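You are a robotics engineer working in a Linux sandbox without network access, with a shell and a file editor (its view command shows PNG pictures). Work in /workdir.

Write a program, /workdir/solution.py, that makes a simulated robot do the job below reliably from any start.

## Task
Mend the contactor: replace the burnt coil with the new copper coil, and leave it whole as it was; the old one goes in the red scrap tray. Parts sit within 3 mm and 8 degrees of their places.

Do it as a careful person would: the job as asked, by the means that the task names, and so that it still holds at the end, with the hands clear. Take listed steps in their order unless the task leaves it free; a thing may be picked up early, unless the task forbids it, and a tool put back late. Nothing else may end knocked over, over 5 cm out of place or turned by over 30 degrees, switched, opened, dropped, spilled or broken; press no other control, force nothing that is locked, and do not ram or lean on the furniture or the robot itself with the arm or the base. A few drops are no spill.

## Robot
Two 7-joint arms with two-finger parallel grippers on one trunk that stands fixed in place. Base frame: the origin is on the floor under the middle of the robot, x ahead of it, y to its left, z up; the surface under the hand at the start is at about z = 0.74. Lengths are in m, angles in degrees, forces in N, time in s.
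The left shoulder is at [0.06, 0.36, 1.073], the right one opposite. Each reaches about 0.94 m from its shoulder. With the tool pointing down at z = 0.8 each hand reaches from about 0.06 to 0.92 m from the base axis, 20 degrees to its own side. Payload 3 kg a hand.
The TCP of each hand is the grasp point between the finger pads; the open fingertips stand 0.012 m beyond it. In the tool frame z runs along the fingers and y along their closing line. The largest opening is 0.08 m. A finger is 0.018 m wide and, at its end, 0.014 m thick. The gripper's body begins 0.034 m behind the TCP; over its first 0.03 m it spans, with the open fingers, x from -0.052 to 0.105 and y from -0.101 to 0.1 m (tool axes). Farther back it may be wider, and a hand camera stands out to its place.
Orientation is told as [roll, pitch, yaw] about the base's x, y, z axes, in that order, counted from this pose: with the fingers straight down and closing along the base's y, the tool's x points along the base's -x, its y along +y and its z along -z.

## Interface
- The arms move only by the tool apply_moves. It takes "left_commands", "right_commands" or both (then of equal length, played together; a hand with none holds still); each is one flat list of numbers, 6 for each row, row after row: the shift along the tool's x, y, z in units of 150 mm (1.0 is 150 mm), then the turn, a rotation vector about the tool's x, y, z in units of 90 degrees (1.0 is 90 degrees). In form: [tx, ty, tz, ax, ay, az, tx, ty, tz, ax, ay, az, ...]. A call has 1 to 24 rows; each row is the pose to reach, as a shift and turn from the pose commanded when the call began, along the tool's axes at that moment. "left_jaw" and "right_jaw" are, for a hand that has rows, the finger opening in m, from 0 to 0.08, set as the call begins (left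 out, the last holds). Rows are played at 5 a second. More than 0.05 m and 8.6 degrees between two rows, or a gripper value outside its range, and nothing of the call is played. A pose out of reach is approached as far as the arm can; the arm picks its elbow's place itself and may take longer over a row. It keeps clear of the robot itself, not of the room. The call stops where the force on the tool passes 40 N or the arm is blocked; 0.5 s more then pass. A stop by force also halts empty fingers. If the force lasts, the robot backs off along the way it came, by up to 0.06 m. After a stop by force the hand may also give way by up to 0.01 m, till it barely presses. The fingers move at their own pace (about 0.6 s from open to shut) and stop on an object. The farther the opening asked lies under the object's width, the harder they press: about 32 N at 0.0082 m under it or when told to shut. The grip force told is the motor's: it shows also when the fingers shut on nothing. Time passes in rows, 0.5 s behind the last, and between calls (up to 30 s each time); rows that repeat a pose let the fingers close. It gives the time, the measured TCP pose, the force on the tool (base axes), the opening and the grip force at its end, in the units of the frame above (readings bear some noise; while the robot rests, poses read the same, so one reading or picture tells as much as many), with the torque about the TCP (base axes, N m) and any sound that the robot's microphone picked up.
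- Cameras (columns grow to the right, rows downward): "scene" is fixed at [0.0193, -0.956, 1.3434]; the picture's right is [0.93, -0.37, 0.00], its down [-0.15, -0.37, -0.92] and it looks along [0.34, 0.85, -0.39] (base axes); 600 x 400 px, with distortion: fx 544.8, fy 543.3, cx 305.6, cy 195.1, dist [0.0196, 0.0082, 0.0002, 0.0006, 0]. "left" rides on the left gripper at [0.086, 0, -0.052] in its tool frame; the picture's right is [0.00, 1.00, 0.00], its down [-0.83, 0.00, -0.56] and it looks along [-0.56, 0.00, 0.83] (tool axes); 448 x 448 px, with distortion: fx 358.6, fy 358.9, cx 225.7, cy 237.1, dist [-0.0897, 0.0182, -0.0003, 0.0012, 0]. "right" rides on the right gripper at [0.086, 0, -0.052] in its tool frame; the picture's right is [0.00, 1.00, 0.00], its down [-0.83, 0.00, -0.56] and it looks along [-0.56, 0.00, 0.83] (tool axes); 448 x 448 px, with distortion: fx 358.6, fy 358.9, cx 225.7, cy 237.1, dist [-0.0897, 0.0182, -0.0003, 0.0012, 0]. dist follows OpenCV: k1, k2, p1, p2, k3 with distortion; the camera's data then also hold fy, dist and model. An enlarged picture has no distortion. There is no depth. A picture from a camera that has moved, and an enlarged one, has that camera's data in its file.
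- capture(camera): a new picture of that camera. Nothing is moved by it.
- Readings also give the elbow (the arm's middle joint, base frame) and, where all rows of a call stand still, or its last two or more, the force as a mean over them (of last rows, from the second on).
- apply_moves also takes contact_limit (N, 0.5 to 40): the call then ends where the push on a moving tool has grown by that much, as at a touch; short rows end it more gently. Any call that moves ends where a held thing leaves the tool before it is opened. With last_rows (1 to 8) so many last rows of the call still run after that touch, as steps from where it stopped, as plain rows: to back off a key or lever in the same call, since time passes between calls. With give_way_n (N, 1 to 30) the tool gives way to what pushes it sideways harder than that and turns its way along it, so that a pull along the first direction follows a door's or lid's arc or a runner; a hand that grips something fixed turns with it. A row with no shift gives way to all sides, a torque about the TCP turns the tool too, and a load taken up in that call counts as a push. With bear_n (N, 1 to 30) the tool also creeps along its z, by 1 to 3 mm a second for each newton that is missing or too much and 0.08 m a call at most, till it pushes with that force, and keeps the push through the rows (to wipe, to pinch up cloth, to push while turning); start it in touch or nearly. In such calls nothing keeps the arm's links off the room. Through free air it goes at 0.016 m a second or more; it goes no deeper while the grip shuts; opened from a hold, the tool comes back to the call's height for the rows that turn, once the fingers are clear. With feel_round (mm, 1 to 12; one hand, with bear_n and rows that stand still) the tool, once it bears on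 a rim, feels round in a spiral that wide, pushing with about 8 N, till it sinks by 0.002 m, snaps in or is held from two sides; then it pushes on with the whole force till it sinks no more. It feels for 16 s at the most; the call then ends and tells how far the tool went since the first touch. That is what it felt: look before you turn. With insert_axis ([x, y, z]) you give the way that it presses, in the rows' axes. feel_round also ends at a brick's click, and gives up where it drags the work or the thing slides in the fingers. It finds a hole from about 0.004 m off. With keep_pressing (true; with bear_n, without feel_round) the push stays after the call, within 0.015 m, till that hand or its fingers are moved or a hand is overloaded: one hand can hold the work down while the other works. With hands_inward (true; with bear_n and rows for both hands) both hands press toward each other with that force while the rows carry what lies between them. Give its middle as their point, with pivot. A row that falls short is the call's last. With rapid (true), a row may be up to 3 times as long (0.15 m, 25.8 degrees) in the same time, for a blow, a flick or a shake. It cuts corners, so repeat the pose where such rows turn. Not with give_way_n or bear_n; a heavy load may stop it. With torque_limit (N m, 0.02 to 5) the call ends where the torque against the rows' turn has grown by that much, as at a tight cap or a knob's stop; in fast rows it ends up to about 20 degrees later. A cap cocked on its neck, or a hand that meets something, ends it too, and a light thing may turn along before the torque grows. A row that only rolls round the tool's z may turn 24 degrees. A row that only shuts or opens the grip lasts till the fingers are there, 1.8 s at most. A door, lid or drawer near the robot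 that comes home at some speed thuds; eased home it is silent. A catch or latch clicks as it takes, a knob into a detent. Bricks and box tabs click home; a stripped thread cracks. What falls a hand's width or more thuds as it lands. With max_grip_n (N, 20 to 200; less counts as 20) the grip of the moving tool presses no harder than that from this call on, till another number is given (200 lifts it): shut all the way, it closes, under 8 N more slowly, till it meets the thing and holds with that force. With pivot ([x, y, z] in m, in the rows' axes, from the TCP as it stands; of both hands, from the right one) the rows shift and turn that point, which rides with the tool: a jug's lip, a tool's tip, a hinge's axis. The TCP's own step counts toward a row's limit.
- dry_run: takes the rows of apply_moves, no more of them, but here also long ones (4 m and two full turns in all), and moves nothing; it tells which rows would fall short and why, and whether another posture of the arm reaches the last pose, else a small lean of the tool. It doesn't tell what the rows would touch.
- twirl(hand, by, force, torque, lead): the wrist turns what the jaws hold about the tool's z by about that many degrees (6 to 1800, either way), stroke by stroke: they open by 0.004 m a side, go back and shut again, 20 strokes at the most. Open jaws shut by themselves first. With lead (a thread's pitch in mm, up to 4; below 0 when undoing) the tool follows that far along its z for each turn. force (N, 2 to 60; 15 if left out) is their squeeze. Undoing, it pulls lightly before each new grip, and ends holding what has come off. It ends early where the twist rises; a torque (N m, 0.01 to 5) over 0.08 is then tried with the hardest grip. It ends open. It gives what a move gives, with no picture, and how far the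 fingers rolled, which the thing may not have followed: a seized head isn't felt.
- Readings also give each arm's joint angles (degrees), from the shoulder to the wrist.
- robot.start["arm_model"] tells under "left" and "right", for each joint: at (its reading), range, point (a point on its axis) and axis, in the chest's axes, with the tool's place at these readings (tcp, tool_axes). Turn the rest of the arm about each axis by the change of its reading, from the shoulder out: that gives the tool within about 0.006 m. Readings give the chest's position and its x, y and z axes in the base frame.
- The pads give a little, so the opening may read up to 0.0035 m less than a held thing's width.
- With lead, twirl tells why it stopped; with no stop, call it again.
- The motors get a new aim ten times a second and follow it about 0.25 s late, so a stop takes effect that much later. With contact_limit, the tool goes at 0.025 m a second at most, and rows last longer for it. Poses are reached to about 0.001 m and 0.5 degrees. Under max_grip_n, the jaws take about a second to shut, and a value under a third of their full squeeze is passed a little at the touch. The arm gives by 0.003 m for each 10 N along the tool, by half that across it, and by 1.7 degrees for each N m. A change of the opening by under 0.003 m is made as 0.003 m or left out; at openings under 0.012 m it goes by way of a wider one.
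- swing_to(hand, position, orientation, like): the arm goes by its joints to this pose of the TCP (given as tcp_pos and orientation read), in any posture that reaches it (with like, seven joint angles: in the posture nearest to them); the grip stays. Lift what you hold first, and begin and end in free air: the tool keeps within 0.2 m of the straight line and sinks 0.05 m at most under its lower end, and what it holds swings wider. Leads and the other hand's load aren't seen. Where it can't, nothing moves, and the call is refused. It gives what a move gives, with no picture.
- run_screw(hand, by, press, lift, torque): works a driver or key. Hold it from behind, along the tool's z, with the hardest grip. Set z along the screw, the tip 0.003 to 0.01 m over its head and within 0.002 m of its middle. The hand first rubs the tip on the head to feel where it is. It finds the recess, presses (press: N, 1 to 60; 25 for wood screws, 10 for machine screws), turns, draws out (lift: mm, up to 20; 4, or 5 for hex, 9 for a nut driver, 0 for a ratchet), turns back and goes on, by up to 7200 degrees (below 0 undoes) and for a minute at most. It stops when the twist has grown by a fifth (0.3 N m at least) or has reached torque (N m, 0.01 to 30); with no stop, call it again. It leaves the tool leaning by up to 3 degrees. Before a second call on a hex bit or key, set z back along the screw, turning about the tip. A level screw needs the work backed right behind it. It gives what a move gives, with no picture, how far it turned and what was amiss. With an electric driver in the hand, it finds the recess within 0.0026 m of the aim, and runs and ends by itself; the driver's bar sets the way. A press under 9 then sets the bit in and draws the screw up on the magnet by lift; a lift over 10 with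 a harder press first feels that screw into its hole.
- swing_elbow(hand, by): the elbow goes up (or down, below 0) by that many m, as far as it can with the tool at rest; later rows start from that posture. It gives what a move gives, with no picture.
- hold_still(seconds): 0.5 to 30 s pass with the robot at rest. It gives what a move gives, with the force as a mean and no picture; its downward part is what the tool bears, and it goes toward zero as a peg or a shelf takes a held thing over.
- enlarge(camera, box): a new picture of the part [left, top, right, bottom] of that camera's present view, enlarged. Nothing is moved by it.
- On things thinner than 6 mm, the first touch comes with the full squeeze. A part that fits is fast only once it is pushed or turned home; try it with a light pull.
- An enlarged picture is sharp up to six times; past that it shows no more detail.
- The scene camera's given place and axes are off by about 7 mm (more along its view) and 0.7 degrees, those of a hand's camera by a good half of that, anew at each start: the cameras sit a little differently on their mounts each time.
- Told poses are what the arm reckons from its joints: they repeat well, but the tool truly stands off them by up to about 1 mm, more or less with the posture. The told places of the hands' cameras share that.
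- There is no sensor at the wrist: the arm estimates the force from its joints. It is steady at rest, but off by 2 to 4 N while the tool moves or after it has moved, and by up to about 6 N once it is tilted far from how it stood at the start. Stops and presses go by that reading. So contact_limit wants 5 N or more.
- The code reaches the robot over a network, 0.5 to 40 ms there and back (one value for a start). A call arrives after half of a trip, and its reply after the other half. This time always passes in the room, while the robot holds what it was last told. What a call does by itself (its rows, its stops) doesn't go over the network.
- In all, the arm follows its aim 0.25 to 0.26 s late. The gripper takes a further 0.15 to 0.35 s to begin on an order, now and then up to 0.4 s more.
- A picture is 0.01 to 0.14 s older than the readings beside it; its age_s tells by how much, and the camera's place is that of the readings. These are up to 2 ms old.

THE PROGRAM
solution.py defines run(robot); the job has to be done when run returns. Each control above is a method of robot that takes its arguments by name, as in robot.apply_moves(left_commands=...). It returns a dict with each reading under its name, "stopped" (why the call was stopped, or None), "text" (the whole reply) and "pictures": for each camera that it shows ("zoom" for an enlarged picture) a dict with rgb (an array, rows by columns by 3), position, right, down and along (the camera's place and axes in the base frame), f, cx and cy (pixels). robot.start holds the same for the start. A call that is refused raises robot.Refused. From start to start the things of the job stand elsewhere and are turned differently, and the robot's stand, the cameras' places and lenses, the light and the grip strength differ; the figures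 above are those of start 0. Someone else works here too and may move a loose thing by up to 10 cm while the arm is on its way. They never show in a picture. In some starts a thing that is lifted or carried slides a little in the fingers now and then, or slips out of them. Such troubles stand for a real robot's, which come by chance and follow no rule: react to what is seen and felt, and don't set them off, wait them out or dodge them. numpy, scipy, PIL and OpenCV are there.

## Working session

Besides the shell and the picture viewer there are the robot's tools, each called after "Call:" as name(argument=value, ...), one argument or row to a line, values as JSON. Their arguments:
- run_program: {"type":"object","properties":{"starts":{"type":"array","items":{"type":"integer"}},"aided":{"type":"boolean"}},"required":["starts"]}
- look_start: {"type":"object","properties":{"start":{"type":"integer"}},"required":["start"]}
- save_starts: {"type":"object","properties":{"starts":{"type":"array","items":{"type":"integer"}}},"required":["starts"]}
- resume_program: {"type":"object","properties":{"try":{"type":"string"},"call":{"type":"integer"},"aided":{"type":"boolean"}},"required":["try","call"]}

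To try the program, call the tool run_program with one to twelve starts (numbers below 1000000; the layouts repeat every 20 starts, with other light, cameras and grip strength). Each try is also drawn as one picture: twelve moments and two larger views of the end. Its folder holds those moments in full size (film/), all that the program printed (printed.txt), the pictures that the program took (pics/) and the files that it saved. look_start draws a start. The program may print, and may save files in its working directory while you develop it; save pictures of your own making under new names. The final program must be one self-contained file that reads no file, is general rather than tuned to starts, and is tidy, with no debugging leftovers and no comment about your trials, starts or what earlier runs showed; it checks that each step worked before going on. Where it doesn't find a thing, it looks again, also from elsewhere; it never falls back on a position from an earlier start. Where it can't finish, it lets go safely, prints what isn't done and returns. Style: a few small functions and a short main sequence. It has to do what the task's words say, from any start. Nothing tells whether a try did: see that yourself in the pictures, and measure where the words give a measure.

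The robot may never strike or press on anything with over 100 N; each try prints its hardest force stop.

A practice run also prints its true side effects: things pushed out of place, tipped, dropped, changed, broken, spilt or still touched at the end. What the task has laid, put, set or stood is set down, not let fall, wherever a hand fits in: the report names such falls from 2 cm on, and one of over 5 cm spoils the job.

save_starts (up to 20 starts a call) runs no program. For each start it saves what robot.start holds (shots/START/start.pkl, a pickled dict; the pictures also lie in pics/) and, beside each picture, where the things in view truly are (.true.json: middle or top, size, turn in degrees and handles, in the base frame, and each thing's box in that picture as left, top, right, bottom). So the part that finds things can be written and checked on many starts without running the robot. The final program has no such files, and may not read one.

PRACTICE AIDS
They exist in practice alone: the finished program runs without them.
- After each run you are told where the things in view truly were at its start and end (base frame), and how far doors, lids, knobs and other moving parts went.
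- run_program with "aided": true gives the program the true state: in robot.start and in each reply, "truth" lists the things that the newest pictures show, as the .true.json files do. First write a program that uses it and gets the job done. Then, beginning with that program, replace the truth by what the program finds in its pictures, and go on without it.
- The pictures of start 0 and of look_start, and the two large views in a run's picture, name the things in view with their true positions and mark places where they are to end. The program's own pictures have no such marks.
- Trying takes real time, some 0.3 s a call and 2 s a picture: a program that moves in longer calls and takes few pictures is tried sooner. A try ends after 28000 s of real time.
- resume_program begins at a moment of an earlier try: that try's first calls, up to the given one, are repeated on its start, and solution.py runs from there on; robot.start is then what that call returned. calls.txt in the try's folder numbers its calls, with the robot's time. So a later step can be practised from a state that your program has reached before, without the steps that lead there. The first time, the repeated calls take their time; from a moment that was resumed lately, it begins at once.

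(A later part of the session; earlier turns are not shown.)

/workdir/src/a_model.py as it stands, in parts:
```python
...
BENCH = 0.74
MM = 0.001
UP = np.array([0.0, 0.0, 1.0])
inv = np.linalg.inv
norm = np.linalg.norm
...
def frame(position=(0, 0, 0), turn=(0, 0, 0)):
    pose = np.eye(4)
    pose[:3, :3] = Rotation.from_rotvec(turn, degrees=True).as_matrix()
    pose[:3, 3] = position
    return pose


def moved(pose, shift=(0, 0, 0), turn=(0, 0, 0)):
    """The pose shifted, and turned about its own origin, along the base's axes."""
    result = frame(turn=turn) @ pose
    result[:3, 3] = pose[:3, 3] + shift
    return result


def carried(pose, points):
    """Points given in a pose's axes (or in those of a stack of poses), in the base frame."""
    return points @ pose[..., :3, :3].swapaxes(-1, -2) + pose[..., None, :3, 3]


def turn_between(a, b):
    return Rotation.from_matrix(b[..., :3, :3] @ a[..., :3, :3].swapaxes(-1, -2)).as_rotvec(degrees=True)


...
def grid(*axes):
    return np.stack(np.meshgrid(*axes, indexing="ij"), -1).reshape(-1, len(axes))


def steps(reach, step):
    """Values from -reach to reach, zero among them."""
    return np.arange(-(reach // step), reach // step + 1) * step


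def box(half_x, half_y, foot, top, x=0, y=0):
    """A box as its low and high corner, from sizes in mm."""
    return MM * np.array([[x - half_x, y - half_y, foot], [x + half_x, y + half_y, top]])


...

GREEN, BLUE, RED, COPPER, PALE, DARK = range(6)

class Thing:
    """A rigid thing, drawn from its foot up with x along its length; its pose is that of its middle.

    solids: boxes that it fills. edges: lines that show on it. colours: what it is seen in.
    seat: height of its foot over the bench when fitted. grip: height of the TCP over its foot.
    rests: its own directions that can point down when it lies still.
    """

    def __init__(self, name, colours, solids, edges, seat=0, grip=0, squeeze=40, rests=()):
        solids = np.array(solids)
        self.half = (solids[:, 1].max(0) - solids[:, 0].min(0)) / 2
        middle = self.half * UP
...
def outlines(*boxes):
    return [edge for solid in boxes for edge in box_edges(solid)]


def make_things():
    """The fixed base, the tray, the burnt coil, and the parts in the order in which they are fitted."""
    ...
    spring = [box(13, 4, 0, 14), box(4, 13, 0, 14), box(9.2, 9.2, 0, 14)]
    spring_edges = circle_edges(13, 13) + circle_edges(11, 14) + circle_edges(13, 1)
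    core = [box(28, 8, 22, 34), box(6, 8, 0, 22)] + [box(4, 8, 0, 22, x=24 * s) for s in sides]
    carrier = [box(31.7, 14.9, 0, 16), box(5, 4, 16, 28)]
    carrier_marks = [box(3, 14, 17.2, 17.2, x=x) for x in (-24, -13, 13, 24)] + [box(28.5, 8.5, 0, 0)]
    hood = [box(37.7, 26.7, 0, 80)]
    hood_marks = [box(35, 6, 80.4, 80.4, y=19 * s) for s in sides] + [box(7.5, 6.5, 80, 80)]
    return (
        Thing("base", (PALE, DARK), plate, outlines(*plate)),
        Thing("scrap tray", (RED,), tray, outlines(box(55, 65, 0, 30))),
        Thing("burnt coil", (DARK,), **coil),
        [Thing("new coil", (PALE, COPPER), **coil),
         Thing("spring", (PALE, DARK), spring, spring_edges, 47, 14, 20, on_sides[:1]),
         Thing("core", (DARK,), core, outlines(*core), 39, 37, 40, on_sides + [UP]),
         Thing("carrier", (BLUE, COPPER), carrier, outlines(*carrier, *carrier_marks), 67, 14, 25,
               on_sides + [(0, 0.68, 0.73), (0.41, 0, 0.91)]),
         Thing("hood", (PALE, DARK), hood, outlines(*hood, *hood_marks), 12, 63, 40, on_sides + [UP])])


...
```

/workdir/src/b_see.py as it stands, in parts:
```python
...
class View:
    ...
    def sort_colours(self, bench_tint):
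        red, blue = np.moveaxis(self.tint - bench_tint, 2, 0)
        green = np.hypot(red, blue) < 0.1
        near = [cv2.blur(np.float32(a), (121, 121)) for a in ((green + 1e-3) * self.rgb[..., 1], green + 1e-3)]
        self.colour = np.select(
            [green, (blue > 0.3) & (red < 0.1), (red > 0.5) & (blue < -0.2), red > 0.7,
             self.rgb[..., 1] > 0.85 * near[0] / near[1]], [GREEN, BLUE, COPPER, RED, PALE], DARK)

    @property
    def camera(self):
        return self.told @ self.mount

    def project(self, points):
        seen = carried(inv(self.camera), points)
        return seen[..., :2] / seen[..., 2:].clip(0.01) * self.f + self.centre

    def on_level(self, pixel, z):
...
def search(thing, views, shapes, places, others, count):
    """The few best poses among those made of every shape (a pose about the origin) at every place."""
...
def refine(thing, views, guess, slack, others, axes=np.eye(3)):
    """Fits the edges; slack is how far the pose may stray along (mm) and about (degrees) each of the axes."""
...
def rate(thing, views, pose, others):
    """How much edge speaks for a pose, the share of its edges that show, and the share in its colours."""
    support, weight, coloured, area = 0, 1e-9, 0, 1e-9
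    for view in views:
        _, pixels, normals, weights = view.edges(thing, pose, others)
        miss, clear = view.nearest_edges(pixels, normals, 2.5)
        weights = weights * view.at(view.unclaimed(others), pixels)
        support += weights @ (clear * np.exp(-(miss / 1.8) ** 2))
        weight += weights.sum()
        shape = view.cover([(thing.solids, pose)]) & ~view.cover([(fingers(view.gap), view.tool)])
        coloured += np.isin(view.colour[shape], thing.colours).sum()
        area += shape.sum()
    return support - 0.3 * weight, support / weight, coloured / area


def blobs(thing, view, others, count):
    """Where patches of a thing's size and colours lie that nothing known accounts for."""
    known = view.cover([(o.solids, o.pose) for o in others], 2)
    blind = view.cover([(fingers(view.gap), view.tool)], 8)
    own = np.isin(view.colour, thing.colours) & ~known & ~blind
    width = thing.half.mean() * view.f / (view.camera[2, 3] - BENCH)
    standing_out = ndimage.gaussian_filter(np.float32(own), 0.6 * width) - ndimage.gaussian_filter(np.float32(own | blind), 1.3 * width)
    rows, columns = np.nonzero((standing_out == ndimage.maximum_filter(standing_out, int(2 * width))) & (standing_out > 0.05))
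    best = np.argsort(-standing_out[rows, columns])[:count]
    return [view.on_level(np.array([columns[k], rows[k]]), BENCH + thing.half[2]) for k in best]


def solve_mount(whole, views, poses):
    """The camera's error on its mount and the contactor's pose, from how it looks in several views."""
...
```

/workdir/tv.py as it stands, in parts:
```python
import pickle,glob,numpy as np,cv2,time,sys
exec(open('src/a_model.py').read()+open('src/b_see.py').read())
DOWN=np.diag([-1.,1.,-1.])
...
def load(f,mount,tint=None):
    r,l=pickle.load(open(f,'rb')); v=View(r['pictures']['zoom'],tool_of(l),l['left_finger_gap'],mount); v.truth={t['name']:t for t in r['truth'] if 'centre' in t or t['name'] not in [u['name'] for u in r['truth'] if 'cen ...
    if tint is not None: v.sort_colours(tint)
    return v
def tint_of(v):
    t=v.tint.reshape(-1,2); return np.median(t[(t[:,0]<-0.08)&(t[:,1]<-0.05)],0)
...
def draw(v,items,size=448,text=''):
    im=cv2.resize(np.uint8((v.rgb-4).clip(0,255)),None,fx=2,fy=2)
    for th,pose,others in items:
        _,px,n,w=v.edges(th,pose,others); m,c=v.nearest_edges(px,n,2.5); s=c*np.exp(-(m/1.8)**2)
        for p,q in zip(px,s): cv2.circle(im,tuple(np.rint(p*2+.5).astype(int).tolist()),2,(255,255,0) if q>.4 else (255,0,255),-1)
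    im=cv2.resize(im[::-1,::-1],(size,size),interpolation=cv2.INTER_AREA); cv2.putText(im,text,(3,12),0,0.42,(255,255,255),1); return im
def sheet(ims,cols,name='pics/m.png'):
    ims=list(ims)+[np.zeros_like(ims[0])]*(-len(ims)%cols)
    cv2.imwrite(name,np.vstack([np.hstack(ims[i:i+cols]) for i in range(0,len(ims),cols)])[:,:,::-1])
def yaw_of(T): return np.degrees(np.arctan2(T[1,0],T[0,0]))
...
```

View /workdir/pics/m.png

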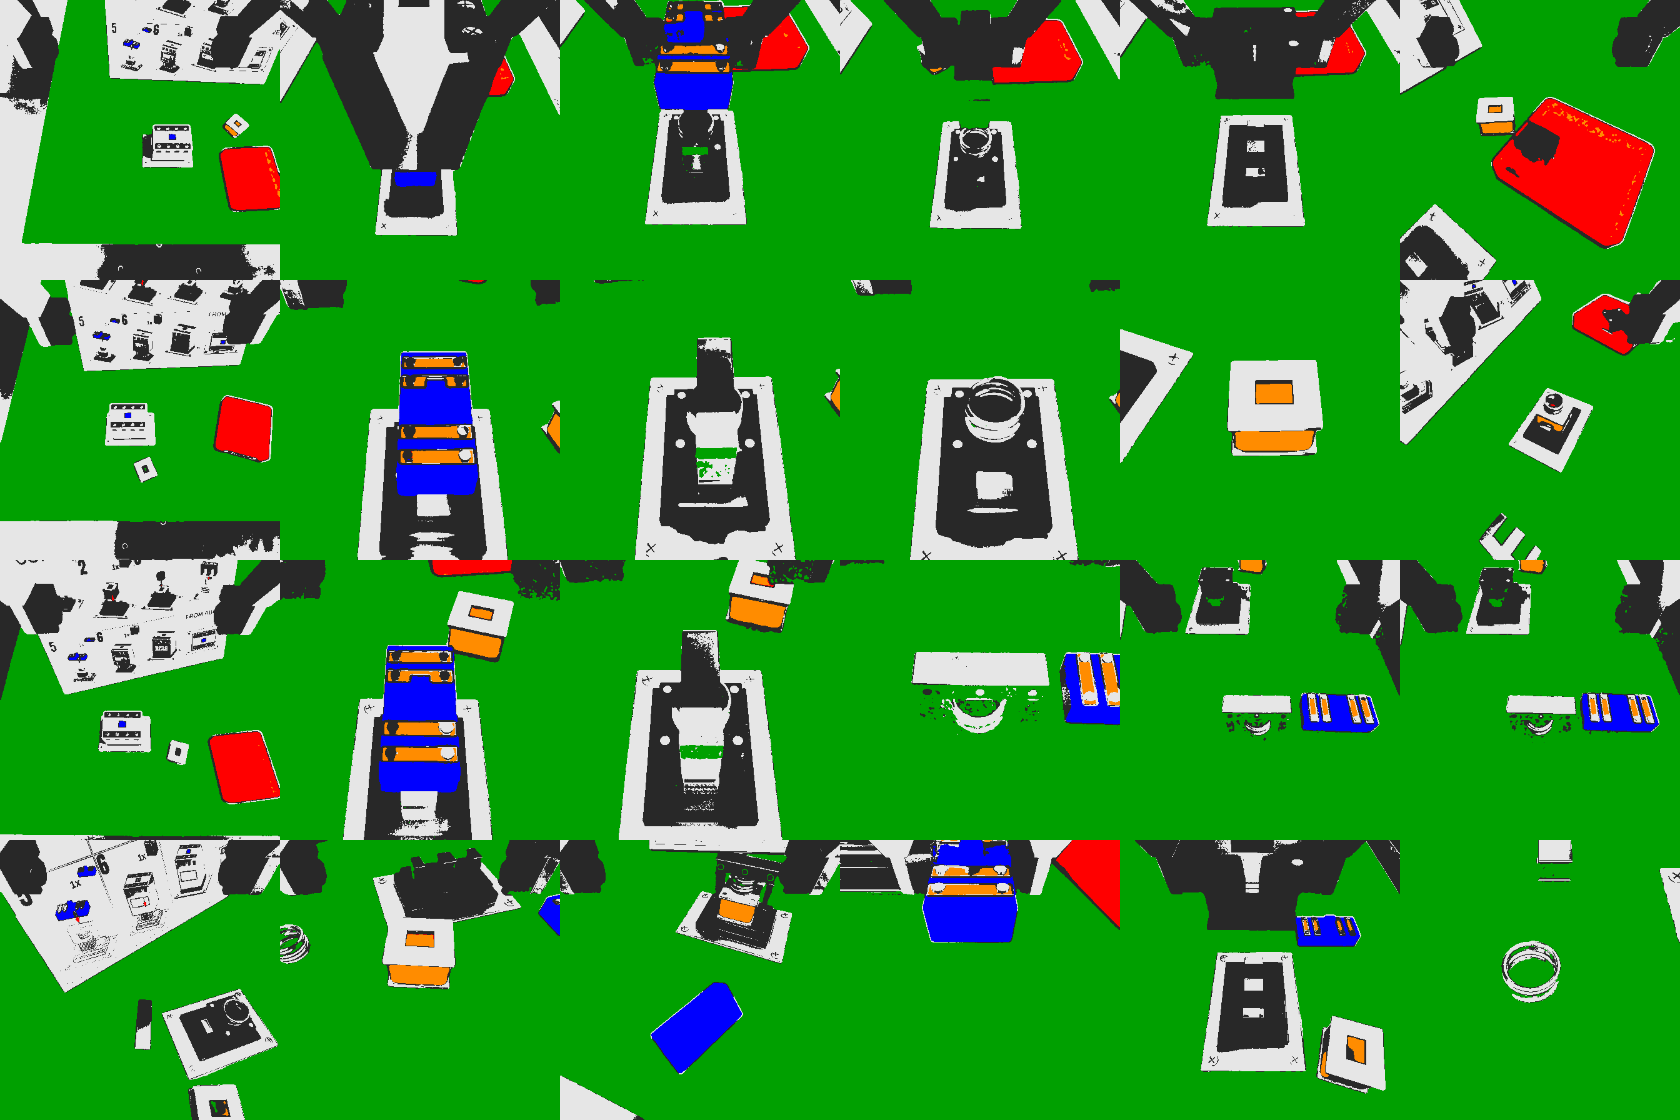

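```bash
cd /workdir; python - <<'E'
s=open('src/a_model.py').read()
s=s.replace("GREEN, BLUE, RED, COPPER, PALE, DARK = range(6)","GREEN, BLUE, RED, COPPER, GREY = range(5)")
s=s.replace("colours: what it is seen in.","colours: the least share of it\n    that shows in each of its colours.").replace("colours.\n    seat:","colours. seat:")
s=s.replace('"base", (PALE, DARK)','"base", {GREY: 0.5}').replace('(RED,)','{RED: 0.3}').replace('"burnt coil", (DARK,)','"burnt coil", {GREY: 0.3}')
s=s.replace('(PALE, COPPER)','{COPPER: 0.02, GREY: 0.1}').replace('"spring", (PALE, DARK)','"spring", {GREY: 0.15}').replace('"core", (DARK,)','"core", {GREY: 0.15}').replace('(BLUE, COPPER)','{BLUE: 0.25, COPPER: 0}').replace('"hood", (PALE, DARK)','"hood", {GREY: 0.6}')
open('src/a_model.py','w').write(s)
s=open('src/b_see.py').read()
i=s.index("        green = np.hypot"); j=s.index("    @property")
s=s[:i]+'''        kinds = [np.hypot(red, blue) < 0.1, (blue > 0.3) & (red < 0.1), (red > 0.5) & (blue < -0.2), red > 0.7]
        self.colour = np.select(kinds, [GREEN, BLUE, COPPER, RED], GREY)

'''+s[j:]
s=s.replace("and the share in its colours.","and whether its colours are there.")
s=s.replace("support, weight, coloured, area = 0, 1e-9, 0, 1e-9","support, weight, colours = 0, 1e-9, np.zeros(5)")
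s=s.replace('''        coloured += np.isin(view.colour[shape], thing.colours).sum()
        area += shape.sum()
    return support - 0.3 * weight, support / weight, coloured / area''','''        colours += np.bincount(view.colour[shape], minlength=5)
    coloured = all(colours[kind] >= least * colours.sum() for kind, least in thing.colours.items())
    return support - 0.3 * weight, support / weight, coloured''')
s=s.replace("np.isin(view.colour, thing.colours)","np.isin(view.colour, list(thing.colours))")
open('src/b_see.py','w').write(s)
E
cat > tv2.py <<'E'
from tv import *
base,tray,burnt,parts=make_things(); coil,spring,core,carrier,hood=parts
lift=UP*(hood.seat-hood.half[2])
solids=list(base.solids[:2]+base.half*UP)+list(hood.solids+UP*hood.seat)
marks=[box(35, 6, 92.4, 92.4, y=19 * s) for s in (-1,1)] + [box(7.5, 6.5, 92, 92)]
whole=Thing('contactor',{GREY:0.6,BLUE:0.002},solids,outlines(*solids,*marks))
REST=(9,9,0.2,0.1,0.1,9)
def around(p,r,st=0.002,h=0,hs=0.002): return p+grid(steps(r,st),steps(r,st),steps(h,hs))
def best(th,views,shapes,places,others,slack,n=4):
    c=[refine(th,views,g,slack,others) for g in search(th,views,shapes,places,others,n)]
    r=[rate(th,views,p,others) for p in c]; k=max(range(len(c)),key=lambda k:(r[k][2],r[k][0])); return c[k],r[k]
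def spins(rest,step=6,span=180): return [moved(rest,turn=UP*a) for a in np.arange(0,span,step)]
def find(th,views,others):
    out=[]
    for v in views:
        for b in blobs(th,v,others,2):
            p,r=best(th,[v],spins(th.rests[0]),around(b*[1,1,0]+UP*BENCH,0.02,0.003),others,(9,9,5,.1,.1,9),2); out.append((r,p,v))
    return sorted(out,key=lambda o:(-o[0][2],-o[0][1]))
if __name__=='__main__':
  ims=[]; cal={}
  for d in sorted(glob.glob('runs/00[57]_start*')):
    mount=np.eye(4); fs=sorted(glob.glob(d+'/*survey.pkl')); t=tint_of(load(fs[1],mount)); S=[load(f,mount,t) for f in fs]; t0=time.time()
    truth={}; [truth.update(v.truth) for v in S]
    out=find(whole,S,[]); T=truth['contactor hood']
    good=[o for o in out if norm(o[1][:2,3]-T['centre'][:2])<0.015]; bad=[o for o in out if norm(o[1][:2,3]-T['centre'][:2])>=0.015]
    print(d[5:],'good',[round(o[0][1],2) for o in good],'bad',[(round(o[0][1],2),int(o[0][2])) for o in bad],round(time.time()-t0,1),end=' ')
    pose=out[0][1].copy(); pose[2,3]=BENCH+whole.half[2]; pose=frame(pose[:3,3],UP*yaw_of(pose))
    C=[load(f,mount,t) for f in sorted(glob.glob(d+'/*cal.pkl'))]; views=[]; poses=[]
    for v in C+[o[2] for o in out if o[0][1]>.5 and norm(o[1][:2,3]-pose[:2,3])<0.02]:
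        p,r=best(whole,[v],[moved(pose,-pose[:3,3],UP*a) for a in (-3,0,3)],around(pose[:3,3],0.02,0.001,0.009,0.003),[],(9,9,9,1,1,3),2)
        p=refine(whole,[v],p,(9,9,9,1,1,3),[]); views.append(v); poses.append(p)
    poses0=[pose]+poses
    m,P=solve_mount(whole,views,[moved(poses[0])]+poses[1:]) if 0 else (None,None)
    def solve():
        import types
        looks=[v.project(carried(p,whole.corners)) for v,p in zip(views,poses)]
        slack=np.array([5*MM]*3+[.4]*3+[1,1,90])
        def un(x): x=x*slack; return frame(x[:3],x[3:6]),moved(pose,(x[6],x[7],0),UP*x[8])
        def mis(x):
            m,P=un(x); E=[x]
            for v,l in zip(views,looks):
                s=carried(inv(v.told@m)@P,whole.corners); e=(s[:,:2]-(l-v.centre)/v.f*s[:,2:])/MM
                E+=[e.mean(0)/.5,(e-e.mean(0)).ravel()/.2/len(e)**.5]
            return np.concatenate(E)
        r=least_squares(mis,np.zeros(9),loss='soft_l1',f_scale=3); return (*un(r.x),r.x*slack,r.cost)
    m,P,x,cost=solve(); mount[:]=m; whole.pose=P; cal[d]=(m,P,t)
    print('\n    mount',np.round(x[:3]*1000,1),np.round(x[3:6],2),'cost',round(cost,1),'err',np.round((P[:2,3]-T['centre'][:2])*1000,2),round((yaw_of(P)-T['yaw']+90)%180-90,2),[round(rate(whole,[v],p,[])[1],2) for v,p in zip(views,[refine(whole,[v],P,(1,1,1,.1,.1,.3),[]) for v in views])])
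    for th,nm in ((tray,'red scrap tray'),(coil,'copper coil')):
        out=find(th,S,[whole]); T=truth[nm]; c=np.array(T.get('centre',T.get('top')))
        print('    ',nm,[(np.round((o[1][:2,3]-c[:2])*1000).astype(int).tolist(),round((yaw_of(o[1])-T['yaw']+90)%180-90),round(o[0][1],2),int(o[0][2])) for o in out[:4]])
        th.pose=out[0][1]
    ims.append(draw(S[1],[(th,th.pose,[]) for th in (whole,tray,coil)])); 
  pickle.dump(cal,open('cal.pkl','wb')); sheet(ims[:6]+[draw(v,[(whole,P,[])]) for v in views[:3]],3)
E
python tv2.py
```

```text
005_start0 good [np.float64(0.84), np.float64(0.83), np.float64(0.8)] bad [(np.float64(0.37), 1), (np.float64(0.49), 0), (np.float64(0.22), 0)] 1.1 
    mount [-1.4 -4.3 -4.3] [-0.3  -0.3   0.01] cost 8.8 err [-0.16  1.27] 0.14 [np.float64(0.82), np.float64(0.86), np.float64(0.79), np.float64(0.81), np.float64(0.87), np.float64(0.85), np.float64(0.84), np.float64(0.81)]
     red scrap tray [([2, -7], 0, np.float64(0.85), 1), ([2, -1], 0, np.float64(0.8), 1)]
     copper coil [([1, -1], 0, np.float64(0.67), 1), ([1, 1], 0, np.float64(0.77), 0), ([1, 0], 0, np.float64(0.67), 0), ([-173, 241], -76, np.float64(0.6), 0)]
005_start11 good [np.float64(0.84), np.float64(0.83), np.float64(0.83)] bad [(np.float64(0.51), 1), (np.float64(0.34), 0), (np.float64(0.33), 0)] 1.2 
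    mount [-1.4 -0.6 -8.8] [-0.14 -0.05  0.07] cost 16.9 err [-0.23 -0.81] 0.03 [np.float64(0.81), np.float64(0.88), np.float64(0.82), np.float64(0.83), np.float64(0.86), np.float64(0.84), np.float64(0.83), np.float64(0.83)]
     red scrap tray [([7, -1], 0, np.float64(0.78), 1), ([3, -4], 0, np.float64(0.72), 1), ([-10, 15], -1, np.float64(0.5), 1)]
     copper coil [([0, 0], 0, np.float64(0.81), 1), ([0, 0], 0, np.float64(0.81), 1), ([0, 0], 0, np.float64(0.85), 0), ([0, -1], 0, np.float64(0.71), 0)]
005_start12 good [np.float64(0.81), np.float64(0.8), np.float64(0.78)] bad [(np.float64(0.37), 0), (np.float64(0.34), 0), (np.float64(0.19), 0)] 1.1 
    mount [-2.6 -0.  -7.1] [-0.14 -0.22 -0.33] cost 26.5 err [0.15 0.74] 0.22 [np.float64(0.79), np.float64(0.84), np.float64(0.76), np.float64(0.86), np.float64(0.86), np.float64(0.81), np.float64(0.79), np.float64(0.78)]
     red scrap tray [([5, -4], 0, np.float64(0.82), 1), ([3, 1], 0, np.float64(0.81), 1), ([30, 32], -1, np.float64(0.38), 0)]
     copper coil [([1, 2], 3, np.float64(0.68), 1), ([-2, 1], -1, np.float64(0.64), 1), ([0, 2], 0, np.float64(0.7), 0), ([-223, 393], 57, np.float64(0.54), 0)]
005_start15 good [np.float64(0.82), np.float64(0.82), np.float64(0.78)] bad [(np.float64(0.33), 1), (np.float64(0.24), 0), (np.float64(0.2), 0)] 1.2 
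    mount [-2.8 -4.3  4.8] [0.02 0.41 0.27] cost 9.5 err [-0.49  0.72] 0.17 [np.float64(0.76), np.float64(0.79), np.float64(0.77), np.float64(0.79), np.float64(0.84), np.float64(0.82), np.float64(0.81), np.float64(0.78)]
     red scrap tray [([3, 2], 0, np.float64(0.74), 1), ([2, 0], 0, np.float64(0.67), 1)]
     copper coil [([-1, 0], 1, np.float64(0.7), 1), ([-1, 0], 1, np.float64(0.7), 1), ([-1, 1], 0, np.float64(0.66), 0), ([-1, 1], 1, np.float64(0.64), 0)]
005_start16 good [np.float64(0.83), np.float64(0.83), np.float64(0.81)] bad [(np.float64(0.53), 1), (np.float64(0.35), 0), (np.float64(0.27), 0)] 1.3 
    mount [-4.2 -3.1 -4.3] [ 0.05  0.   -0.09] cost 6.8 err [0.33 0.53] 0.03 [np.float64(0.84), np.float64(0.88), np.float64(0.78), np.float64(0.85), np.float64(0.89), np.float64(0.83), np.float64(0.83), np.float64(0.81)]
     red scrap tray [([3, 3], 0, np.float64(0.85), 1), ([3, 0], 0, np.float64(0.79), 1), ([1, 14], 0, np.float64(0.52), 1)]
     copper coil [([1, 1], 1, np.float64(0.68), 1), ([0, 0], -1, np.float64(0.67), 1), ([1, 0], -1, np.float64(0.65), 1), ([74, -41], 11, np.float64(0.47), 0)]
005_start19 good [np.float64(0.79), np.float64(0.78), np.float64(0.77)] bad [(np.float64(0.48), 1), (np.float64(0.43), 1), (np.float64(0.3), 0)] 1.3 
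    mount [-5.2 -2.  -6.8] [-0.03  0.14 -0.05] cost 15.2 err [-0.23 -0.27] 0.1 [np.float64(0.83), np.float64(0.85), np.float64(0.8), np.float64(0.83), np.float64(0.86), np.float64(0.79), np.float64(0.78), np.float64(0.77)]
     red scrap tray [([3, -1], -1, np.float64(0.77), 1), ([0, -2], -2, np.float64(0.6), 1)]
     copper coil [([-1, 1], 0, np.float64(0.72), 1), ([-1, -1], 1, np.float64(0.7), 1), ([3, 2], 1, np.float64(0.57), 1), ([115, -235], -89, np.float64(0.39), 0)]
005_start2 good [np.float64(0.85), np.float64(0.84), np.float64(0.84)] bad [(np.float64(0.37), 0), (np.float64(0.37), 0), (np.float64(0.22), 0)] 1.3 
    mount [-1.8  0.7 -4.7] [ 0.36 -0.43  0.51] cost 113.0 err [-0.32 -0.71] -0.03 [np.float64(0.85), np.float64(0.88), np.float64(0.8), np.float64(0.84), np.float64(0.85), np.float64(0.84), np.float64(0.83), np.float64(0.83)]
     red scrap tray [([2, -6], 0, np.float64(0.75), 1), ([5, -5], 0, np.float64(0.72), 1)]
     copper coil [([1, 0], 0, np.float64(0.76), 1), ([0, -1], 0, np.float64(0.73), 1), ([0, -1], -1, np.float64(0.7), 1), ([-121, 230], -6, np.float64(0.51), 0)]
005_start3 good [np.float64(0.83), np.float64(0.82), np.float64(0.81)] bad [(np.float64(0.43), 1), (np.float64(0.35), 0), (np.float64(0.35), 0)] 1.3 
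    mount [ 0.7 -1.7 -7.2] [ 0.12  0.13 -0.07] cost 5.3 err [ 0.24 -0.21] 0.01 [np.float64(0.8), np.float64(0.87), np.float64(0.8), np.float64(0.85), np.float64(0.87), np.float64(0.83), np.float64(0.82), np.float64(0.81)]
     red scrap tray [([3, -3], 0, np.float64(0.81), 1), ([3, -5], -1, np.float64(0.78), 1)]
     copper coil [([1, 0], 0, np.float64(0.72), 1), ([1, 0], 0, np.float64(0.71), 1), ([1, 0], 0, np.float64(0.71), 1), ([-305, -94], 7, np.float64(0.37), 0)]
005_start5 good [np.float64(0.85), np.float64(0.82), np.float64(0.81)] bad [(np.float64(0.25), 0), (np.float64(0.22), 0), (np.float64(0.2), 0)] 1.2 
    mount [ 1.4  2.8 -1.5] [ 0.06  0.09 -0.02] cost 9.7 err [-0.61  1.35] 0.11 [np.float64(0.84), np.float64(0.88), np.float64(0.81), np.float64(0.84), np.float64(0.82), np.float64(0.85), np.float64(0.81), np.float64(0.81)]
     red scrap tray [([9, -4], 0, np.float64(0.84), 1), ([9, 0], 1, np.float64(0.84), 1)]
     copper coil [([1, 1], 0, np.float64(0.7), 1), ([0, 1], 0, np.float64(0.77), 0), ([0, 2], 0, np.float64(0.68), 0), ([266, 196], -87, np.float64(0.62), 0)]
005_start6 good [np.float64(0.83), np.float64(0.81), np.float64(0.86)] bad [(np.float64(0.4), 1), (np.float64(0.38), 0), (np.float64(0.37), 0)] 1.1 
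    mount [ 0.5  0.8 -0.2] [-0.26 -0.28  0.33] cost 17.7 err [ 0.16 -0.96] -0.11 [np.float64(0.84), np.float64(0.87), np.float64(0.8), np.float64(0.88), np.float64(0.87), np.float64(0.83), np.float64(0.82), np.float64(0.86)]
     red scrap tray [([2, -8], 0, np.float64(0.86), 1), ([2, -4], 0, np.float64(0.78), 1)]
     copper coil [([1, -2], -1, np.float64(0.72), 1), ([1, 0], -1, np.float64(0.68), 1), ([175, 292], -49, np.float64(0.45), 0), ([-274, 267], -38, np.float64(0.32), 0)]
005_start8 good [np.float64(0.85), np.float64(0.84), np.float64(0.82)] bad [(np.float64(0.51), 1), (np.float64(0.36), 0), (np.float64(0.21), 0)] 1.2 
    mount [-2.6  3.2  0.1] [ 0.05  0.19 -0.13] cost 13.3 err [-0.04 -0.7 ] -0.2 [np.float64(0.84), np.float64(0.85), np.float64(0.78), np.float64(0.88), np.float64(0.87), np.float64(0.85), np.float64(0.84), np.float64(0.82)]
     red scrap tray [([2, -2], 0, np.float64(0.77), 1), ([2, 0], 0, np.float64(0.71), 1), ([16, 55], 79, np.float64(0.18), 0)]
     copper coil [([-2, -1], -1, np.float64(0.72), 1), ([0, -2], -1, np.float64(0.71), 1), ([0, -2], -1, np.float64(0.7), 1), ([-222, 368], -8, np.float64(0.5), 0)]
005_start9 good [np.float64(0.86), np.float64(0.82), np.float64(0.81)] bad [(np.float64(0.37), 0), (np.float64(0.33), 0), (np.float64(0.29), 0)] 1.2 
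    mount [ 2.  -1.3  2.3] [-0.11  0.16 -0.22] cost 8.5 err [-0.15 -0.11] 0.03 [np.float64(0.79), np.float64(0.82), np.float64(0.75), np.float64(0.84), np.float64(0.85), np.float64(0.86), np.float64(0.81), np.float64(0.8)]
     red scrap tray [([8, -3], 0, np.float64(0.71), 1), ([4, 0], -1, np.float64(0.7), 1)]
     copper coil [([1, -1], 1, np.float64(0.71), 1), ([0, 0], 0, np.float64(0.79), 0), ([-1, 0], 0, np.float64(0.68), 0), ([-59, 369], 26, np.float64(0.55), 0)]
007_start20 good [np.float64(0.83), np.float64(0.82), np.float64(0.8)] bad [(np.float64(0.42), 1), (np.float64(0.24), 0), (np.float64(0.13), 0)] 1.3 
    mount [-0.3  1.8 -7.1] [-0.26  0.05 -0.28] cost 9.3 err [-0.73  0.24] 0.05 [np.float64(0.88), np.float64(0.77), np.float64(0.8), np.float64(0.84), np.float64(0.82), np.float64(0.8)]
     red scrap tray [([1, -7], 0, np.float64(0.86), 1), ([1, -1], 0, np.float64(0.8), 1)]
     copper coil [([0, -1], 1, np.float64(0.66), 1), ([0, 1], 0, np.float64(0.78), 0), ([-174, 335], -73, np.float64(0.72), 0), ([-173, -48], -73, np.float64(0.71), 0)]
007_start22 good [np.float64(0.83), np.float64(0.83), np.float64(0.81)] bad [(np.float64(0.42), 0), (np.float64(0.25), 0), (np.float64(0.21), 0)] 1.2 
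    mount [-2.5  2.4 -1.7] [-0.01  0.25 -0.21] cost 5.1 err [-0.32 -0.02] 0.12 [np.float64(0.9), np.float64(0.81), np.float64(0.84), np.float64(0.83), np.float64(0.83), np.float64(0.82)]
     red scrap tray [([1, -4], 0, np.float64(0.72), 1), ([3, -3], 0, np.float64(0.71), 1)]
     copper coil [([0, 1], 1, np.float64(0.72), 1), ([-1, 0], 0, np.float64(0.69), 0), ([0, 0], 0, np.float64(0.68), 0), ([-161, 232], -9, np.float64(0.65), 0)]
007_start24 good [np.float64(0.82), np.float64(0.81), np.float64(0.8)] bad [(np.float64(0.4), 0), (np.float64(0.29), 0), (np.float64(0.22), 0)] 1.2 
    mount [-1.4  5.4 -5.2] [0.5  0.3  1.13] cost 131.0 err [ 6.2  -8.93] -0.65 [np.float64(0.5), np.float64(0.79), np.float64(0.37), np.float64(0.83), np.float64(0.82), np.float64(0.81)]
     red scrap tray [([6, -11], -1, np.float64(0.81), 1), ([7, -14], -1, np.float64(0.72), 1)]
     copper coil [([6, -5], -1, np.float64(0.73), 1), ([6, -5], -1, np.float64(0.73), 1), ([7, -7], -1, np.float64(0.83), 0), ([6, -11], 0, np.float64(0.71), 0)]
007_start25 good [np.float64(0.86), np.float64(0.86), np.float64(0.85)] bad [(np.float64(0.39), 0), (np.float64(0.36), 0), (np.float64(0.3), 0)] 1.2 
    mount [-1.4  5.2 -0. ] [0.21 0.7  0.11] cost 8.6 err [ 0.1  -0.16] -0.01 [np.float64(0.92), np.float64(0.88), np.float64(0.86), np.float64(0.87), np.float64(0.87), np.float64(0.85)]
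     red scrap tray [([9, -6], 0, np.float64(0.88), 1), ([6, -2], 1, np.float64(0.85), 1)]
     copper coil [([1, -1], 0, np.float64(0.75), 1), ([1, 0], 0, np.float64(0.78), 0), ([1, 1], 0, np.float64(0.71), 0), ([467, 581], 63, np.float64(0.54), 0)]
007_start26 good [np.float64(0.8), np.float64(0.8), np.float64(0.84)] bad [(np.float64(0.42), 1), (np.float64(0.39), 0), (np.float64(0.34), 0)] 1.1 
    mount [-2.4 -0.9 -5.5] [-0.22  0.33  0.01] cost 7.9 err [1.1 0.8] 0.09 [np.float64(0.9), np.float64(0.78), np.float64(0.83), np.float64(0.8), np.float64(0.79), np.float64(0.85)]
     red scrap tray [([5, -7], 0, np.float64(0.84), 1), ([5, -3], 0, np.float64(0.83), 1)]
     copper coil [([3, 1], -1, np.float64(0.69), 1), ([3, 1], 0, np.float64(0.67), 1), ([-275, 310], 49, np.float64(0.5), 0), ([175, 295], -49, np.float64(0.45), 0)]
007_start29 good [np.float64(0.86), np.float64(0.84), np.float64(0.84)] bad [(np.float64(0.35), 0), (np.float64(0.29), 0), (np.float64(0.23), 0)] 1.2 
    mount [ 1.9  2.7 -7.9] [-0.28  0.5  -0.11] cost 8.2 err [-0.61  0.07] 0.07 [np.float64(0.9), np.float64(0.86), np.float64(0.84), np.float64(0.87), np.float64(0.83), np.float64(0.84)]
     red scrap tray [([4, -3], 0, np.float64(0.76), 1), ([5, 0], 0, np.float64(0.76), 1)]
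     copper coil [([0, 0], 1, np.float64(0.76), 1), ([0, 0], 0, np.float64(0.79), 0), ([0, 0], 0, np.float64(0.69), 0), ([-192, 81], 28, np.float64(0.34), 0)]
```

```bash
cd /workdir; cat > tv3.py <<'E'
from tv2 import *
np.set_printoptions(legacy='1.25',suppress=True)
cal=pickle.load(open('cal.pkl','rb'))
NM={'hood':('contactor hood',hood),'carrier':('blue contact carrier',carrier),'core':('moving core',core),'spring':('return spring',spring),'burnt':('burnt coil',burnt),'coil':('copper coil',coil)}
rng=np.random.default_rng(0); ims=[]
for d in ('runs/007_start20','runs/007_start26','runs/007_start22'):
    m,P,t=cal[d]; base.pose=moved(P,UP*(base.half[2]-whole.half[2]))
    for f in sorted(glob.glob(d+'/*.pkl'))[6:]:
        kind,k=f.split('/')[-1][3:-4].split('_')
        if kind=='lost': continue
        v=load(f,m,t); nm,th=NM[k]
        if nm not in v.truth: continue
        T=v.truth[nm]; true=frame(T['centre'],UP*T['yaw'])
        if T['tilt']>3: continue
        others=[base]
        for kk,(n2,t2) in NM.items():
            if t2 is not th and n2 in v.truth: t2.pose=frame(v.truth[n2]['centre'],UP*v.truth[n2]['yaw']); others.append(t2)
        g=moved(true,np.r_[rng.normal(0,.002,2),0],UP*rng.normal(0,3))
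        held=kind in('held','hover') and v.gap>0.01; t0=time.time()
        if held:
            ax=v.tool[:3,:3]; g=moved(true,ax@[rng.normal(0,.002),0,rng.normal(0,.002)])
            p,r=best(th,[v],[moved(g,-g[:3,3],ax[:,1]*a) for a in (-4,0,4)],g[:3,3]+grid(steps(.006,.001),[0],steps(.006,.001))@ax.T,others,(3,1,3,.2,3,.5),3)
        else: p,r=best(th,[v],[moved(g,-g[:3,3],UP*a) for a in (-8,-4,0,4,8)],around(g[:3,3],.008,.001),others,REST,3)
        print(f[9:-4],'err',np.round((p[:3,3]-true[:3,3])*1000,1),np.round(turn_between(true,p),1),np.round(r[:2],2),int(r[2]),round(time.time()-t0,2))
        if d[-2:]=='26' and len(ims)<19: ims.append(draw(v,[(th,p,others)],360,f[9:]))
m,P,t=cal['runs/007_start26']; v=load('runs/007_start26/28_lost_coil.pkl',m,t); T=v.truth['red scrap tray']; ims.append(draw(v,[(tray,frame([*T.get('top',T.get('centre'))[:2],.755],UP*T['yaw']),[])],360))
sheet(ims,5)
E
python tv3.py
```

```text
start20/06_look_hood err [-1.2  0.  -0. ] [0. 0. 0.] [106.8    0.81] 1 0.09
start20/07_held_hood err [-0.4 -3.2  2. ] [-0. -0.  0.] [2.46 0.32] 1 0.1
start20/08_hover_hood err [-1.1 -0.7 -0.6] [ 0.  -1.3  0.1] [29.83  0.49] 1 0.06
start20/10_look_carrier err [-1. -0.  0.] [ 0.  0. -0.] [86.8   0.81] 1 0.12
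start20/11_held_carrier err [-1.1 -0.8 -0.6] [-0.1  0.9  0.1] [61.54  0.67] 1 0.06
start20/12_hover_carrier err [-0.7  0.6  0.3] [-0.  0.  0.] [78.22  0.74] 1 0.04
start20/13_placed_carrier err [-0.7  0.6  0.2] [ 0.  -0.1 -0. ] [103.98   0.8 ] 1 0.05
start20/14_look_core err [-0.9  0.   0. ] [0.  0.  0.2] [26.84  0.72] 1 0.11
start20/15_held_core err [-0.7 -1.3 -1.3] [-0.1  0.5 -0. ] [26.42  0.73] 1 0.06
start20/16_hover_core err [ 0.5  0.7 -0.4] [-0.  -0.1 -0. ] [31.59  0.78] 1 0.05
start20/17_placed_core err [-1.1  0.2  0. ] [ 0.  -0.  -0.3] [30.46  0.73] 1 0.09
start20/18_look_spring err [-1.1  1.2  0. ] [-0.   0.  -2.1] [9.06 0.59] 1 0.09
start20/19_held_spring err [-0.6  0.7 -0. ] [-0.  -0.  -6.9] [11.98  0.8 ] 1 0.09
start20/21_look_spring err [-1.2  0.7 -0. ] [-0.  0. -2.] [8.83 0.61] 1 0.05
start20/22_held_spring err [-0.9  0.6 -0. ] [-0.  -0.  -2.7] [12.95  0.79] 1 0.11
start20/24_look_spring err [-0.9  0.5 -0. ] [ -0.   0. -10.] [8.5  0.57] 1 0.07
start20/25_held_spring err [-1.   0.6 -0. ] [-0.  -0.   1.2] [10.97  0.76] 1 0.09
start20/27_look_spring err [-1.1  0.7 -0. ] [-0.   0.  -0.8] [8.32 0.57] 1 0.05
start20/28_held_spring err [-0.3  5.2  0. ] [-0.  -0.  -2.1] [8.   0.58] 1 0.06
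start26/06_look_hood err [0.4 0.4 0. ] [ 0. -0. -0.] [115.28   0.82] 1 0.1
start26/07_held_hood err [ 0.  -0.7 -1.8] [-0.1 -0.2  0.1] [17.6   0.44] 1 0.07
start26/08_hover_hood err [ 2.9 -0.6 -3.5] [ 0.1  1.2 -0.1] [27.19  0.49] 1 0.04
start26/10_look_carrier err [0.5 0.  0.1] [ 0. -0. -0.] [100.68   0.87] 1 0.11
start26/11_held_carrier err [ 0.2 -1.3 -0.8] [-0.2 -0.3 -0.1] [59.67  0.7 ] 1 0.07
start26/12_hover_carrier err [1.3 0.4 0.5] [ 0.1 -0.5 -0.2] [66.09  0.72] 1 0.03
start26/13_placed_carrier err [ 0.5 -0.   0.1] [ 0.  -0.   0.1] [111.25   0.84] 1 0.07
start26/14_look_core err [ 2.2  0.2 -0. ] [ 0.  -0.  -4.5] [8.35 0.38] 1 0.1
start26/15_held_core err [ 0.3 -1.7 -0.8] [-0.1 -0.5  0. ] [25.72  0.7 ] 1 0.06
start26/16_hover_core err [ 1.6  1.2 -0.3] [ 0.  -0.4 -0.2] [39.59  0.89] 1 0.04
start26/17_placed_core err [ 1.6  0.3 -0.1] [ 0.   0.  -0.3] [38.86  0.78] 1 0.07
start26/18_look_spring err [ 0.   0.2 -0. ] [ 0.  -0.  12.2] [27.12  0.85] 1 0.08
start26/19_held_spring err [-0.5 -4.1 -3.3] [-4.  -0.7 -0. ] [14.19  0.59] 1 0.05
start26/20_hover_spring err [ 1.9  0.6 -1.6] [-0.  -5.8 -0. ] [19.42  0.67] 1 0.05
start26/21_placed_spring err [0.5 0.8 0. ] [ 0.  -0.   0.9] [24.22  0.69] 1 0.07
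start26/22_look_burnt err [ 0.2  0.1 -0. ] [ 0. -0.  0.] [53.56  0.74] 1 0.06
start26/23_held_burnt err [-0.1 -1.  -0.3] [ 0.1 -0.3  0.1] [61.24  0.74] 1 0.05
start26/24_hover_burnt err [ 0.5 -1.  -1.1] [ 0.  -0.  -0.1] [65.92  0.76] 1 0.04
start26/26_look_coil err [ 1.1 -0.5  0. ] [-0.  -0.  -0.4] [32.14  0.67] 1 0.05
start26/27_held_coil err [ 0.6  0.1 -0. ] [ 0.   0.  -0.3] [80.59  0.73] 1 0.06
start26/29_look_coil err [1.  0.3 0. ] [-0.   0.  -0.7] [97.53  0.8 ] 1 0.06
start26/30_held_coil err [ 0.7  0.2 -0. ] [ 0.  -0.  -0.2] [92.27  0.77] 1 0.06
start26/32_look_coil err [1. 0. 0.] [ 0.  -0.  -0.2] [94.43  0.78] 1 0.06
start26/33_held_coil err [ 1.2 -0.1 -0. ] [ 0.  -0.   0.2] [95.52  0.79] 1 0.09
start26/35_look_coil err [0.9 0.1 0. ] [ 0.  -0.  -0.4] [93.    0.78] 1 0.06
start26/36_held_coil err [ 1.   0.1 -0. ] [ 0.  -0.  -0.2] [91.04  0.76] 1 0.06
start22/06_look_hood err [-0.4  0.1 -0.1] [0. 0. 0.] [118.73   0.85] 1 0.11
```

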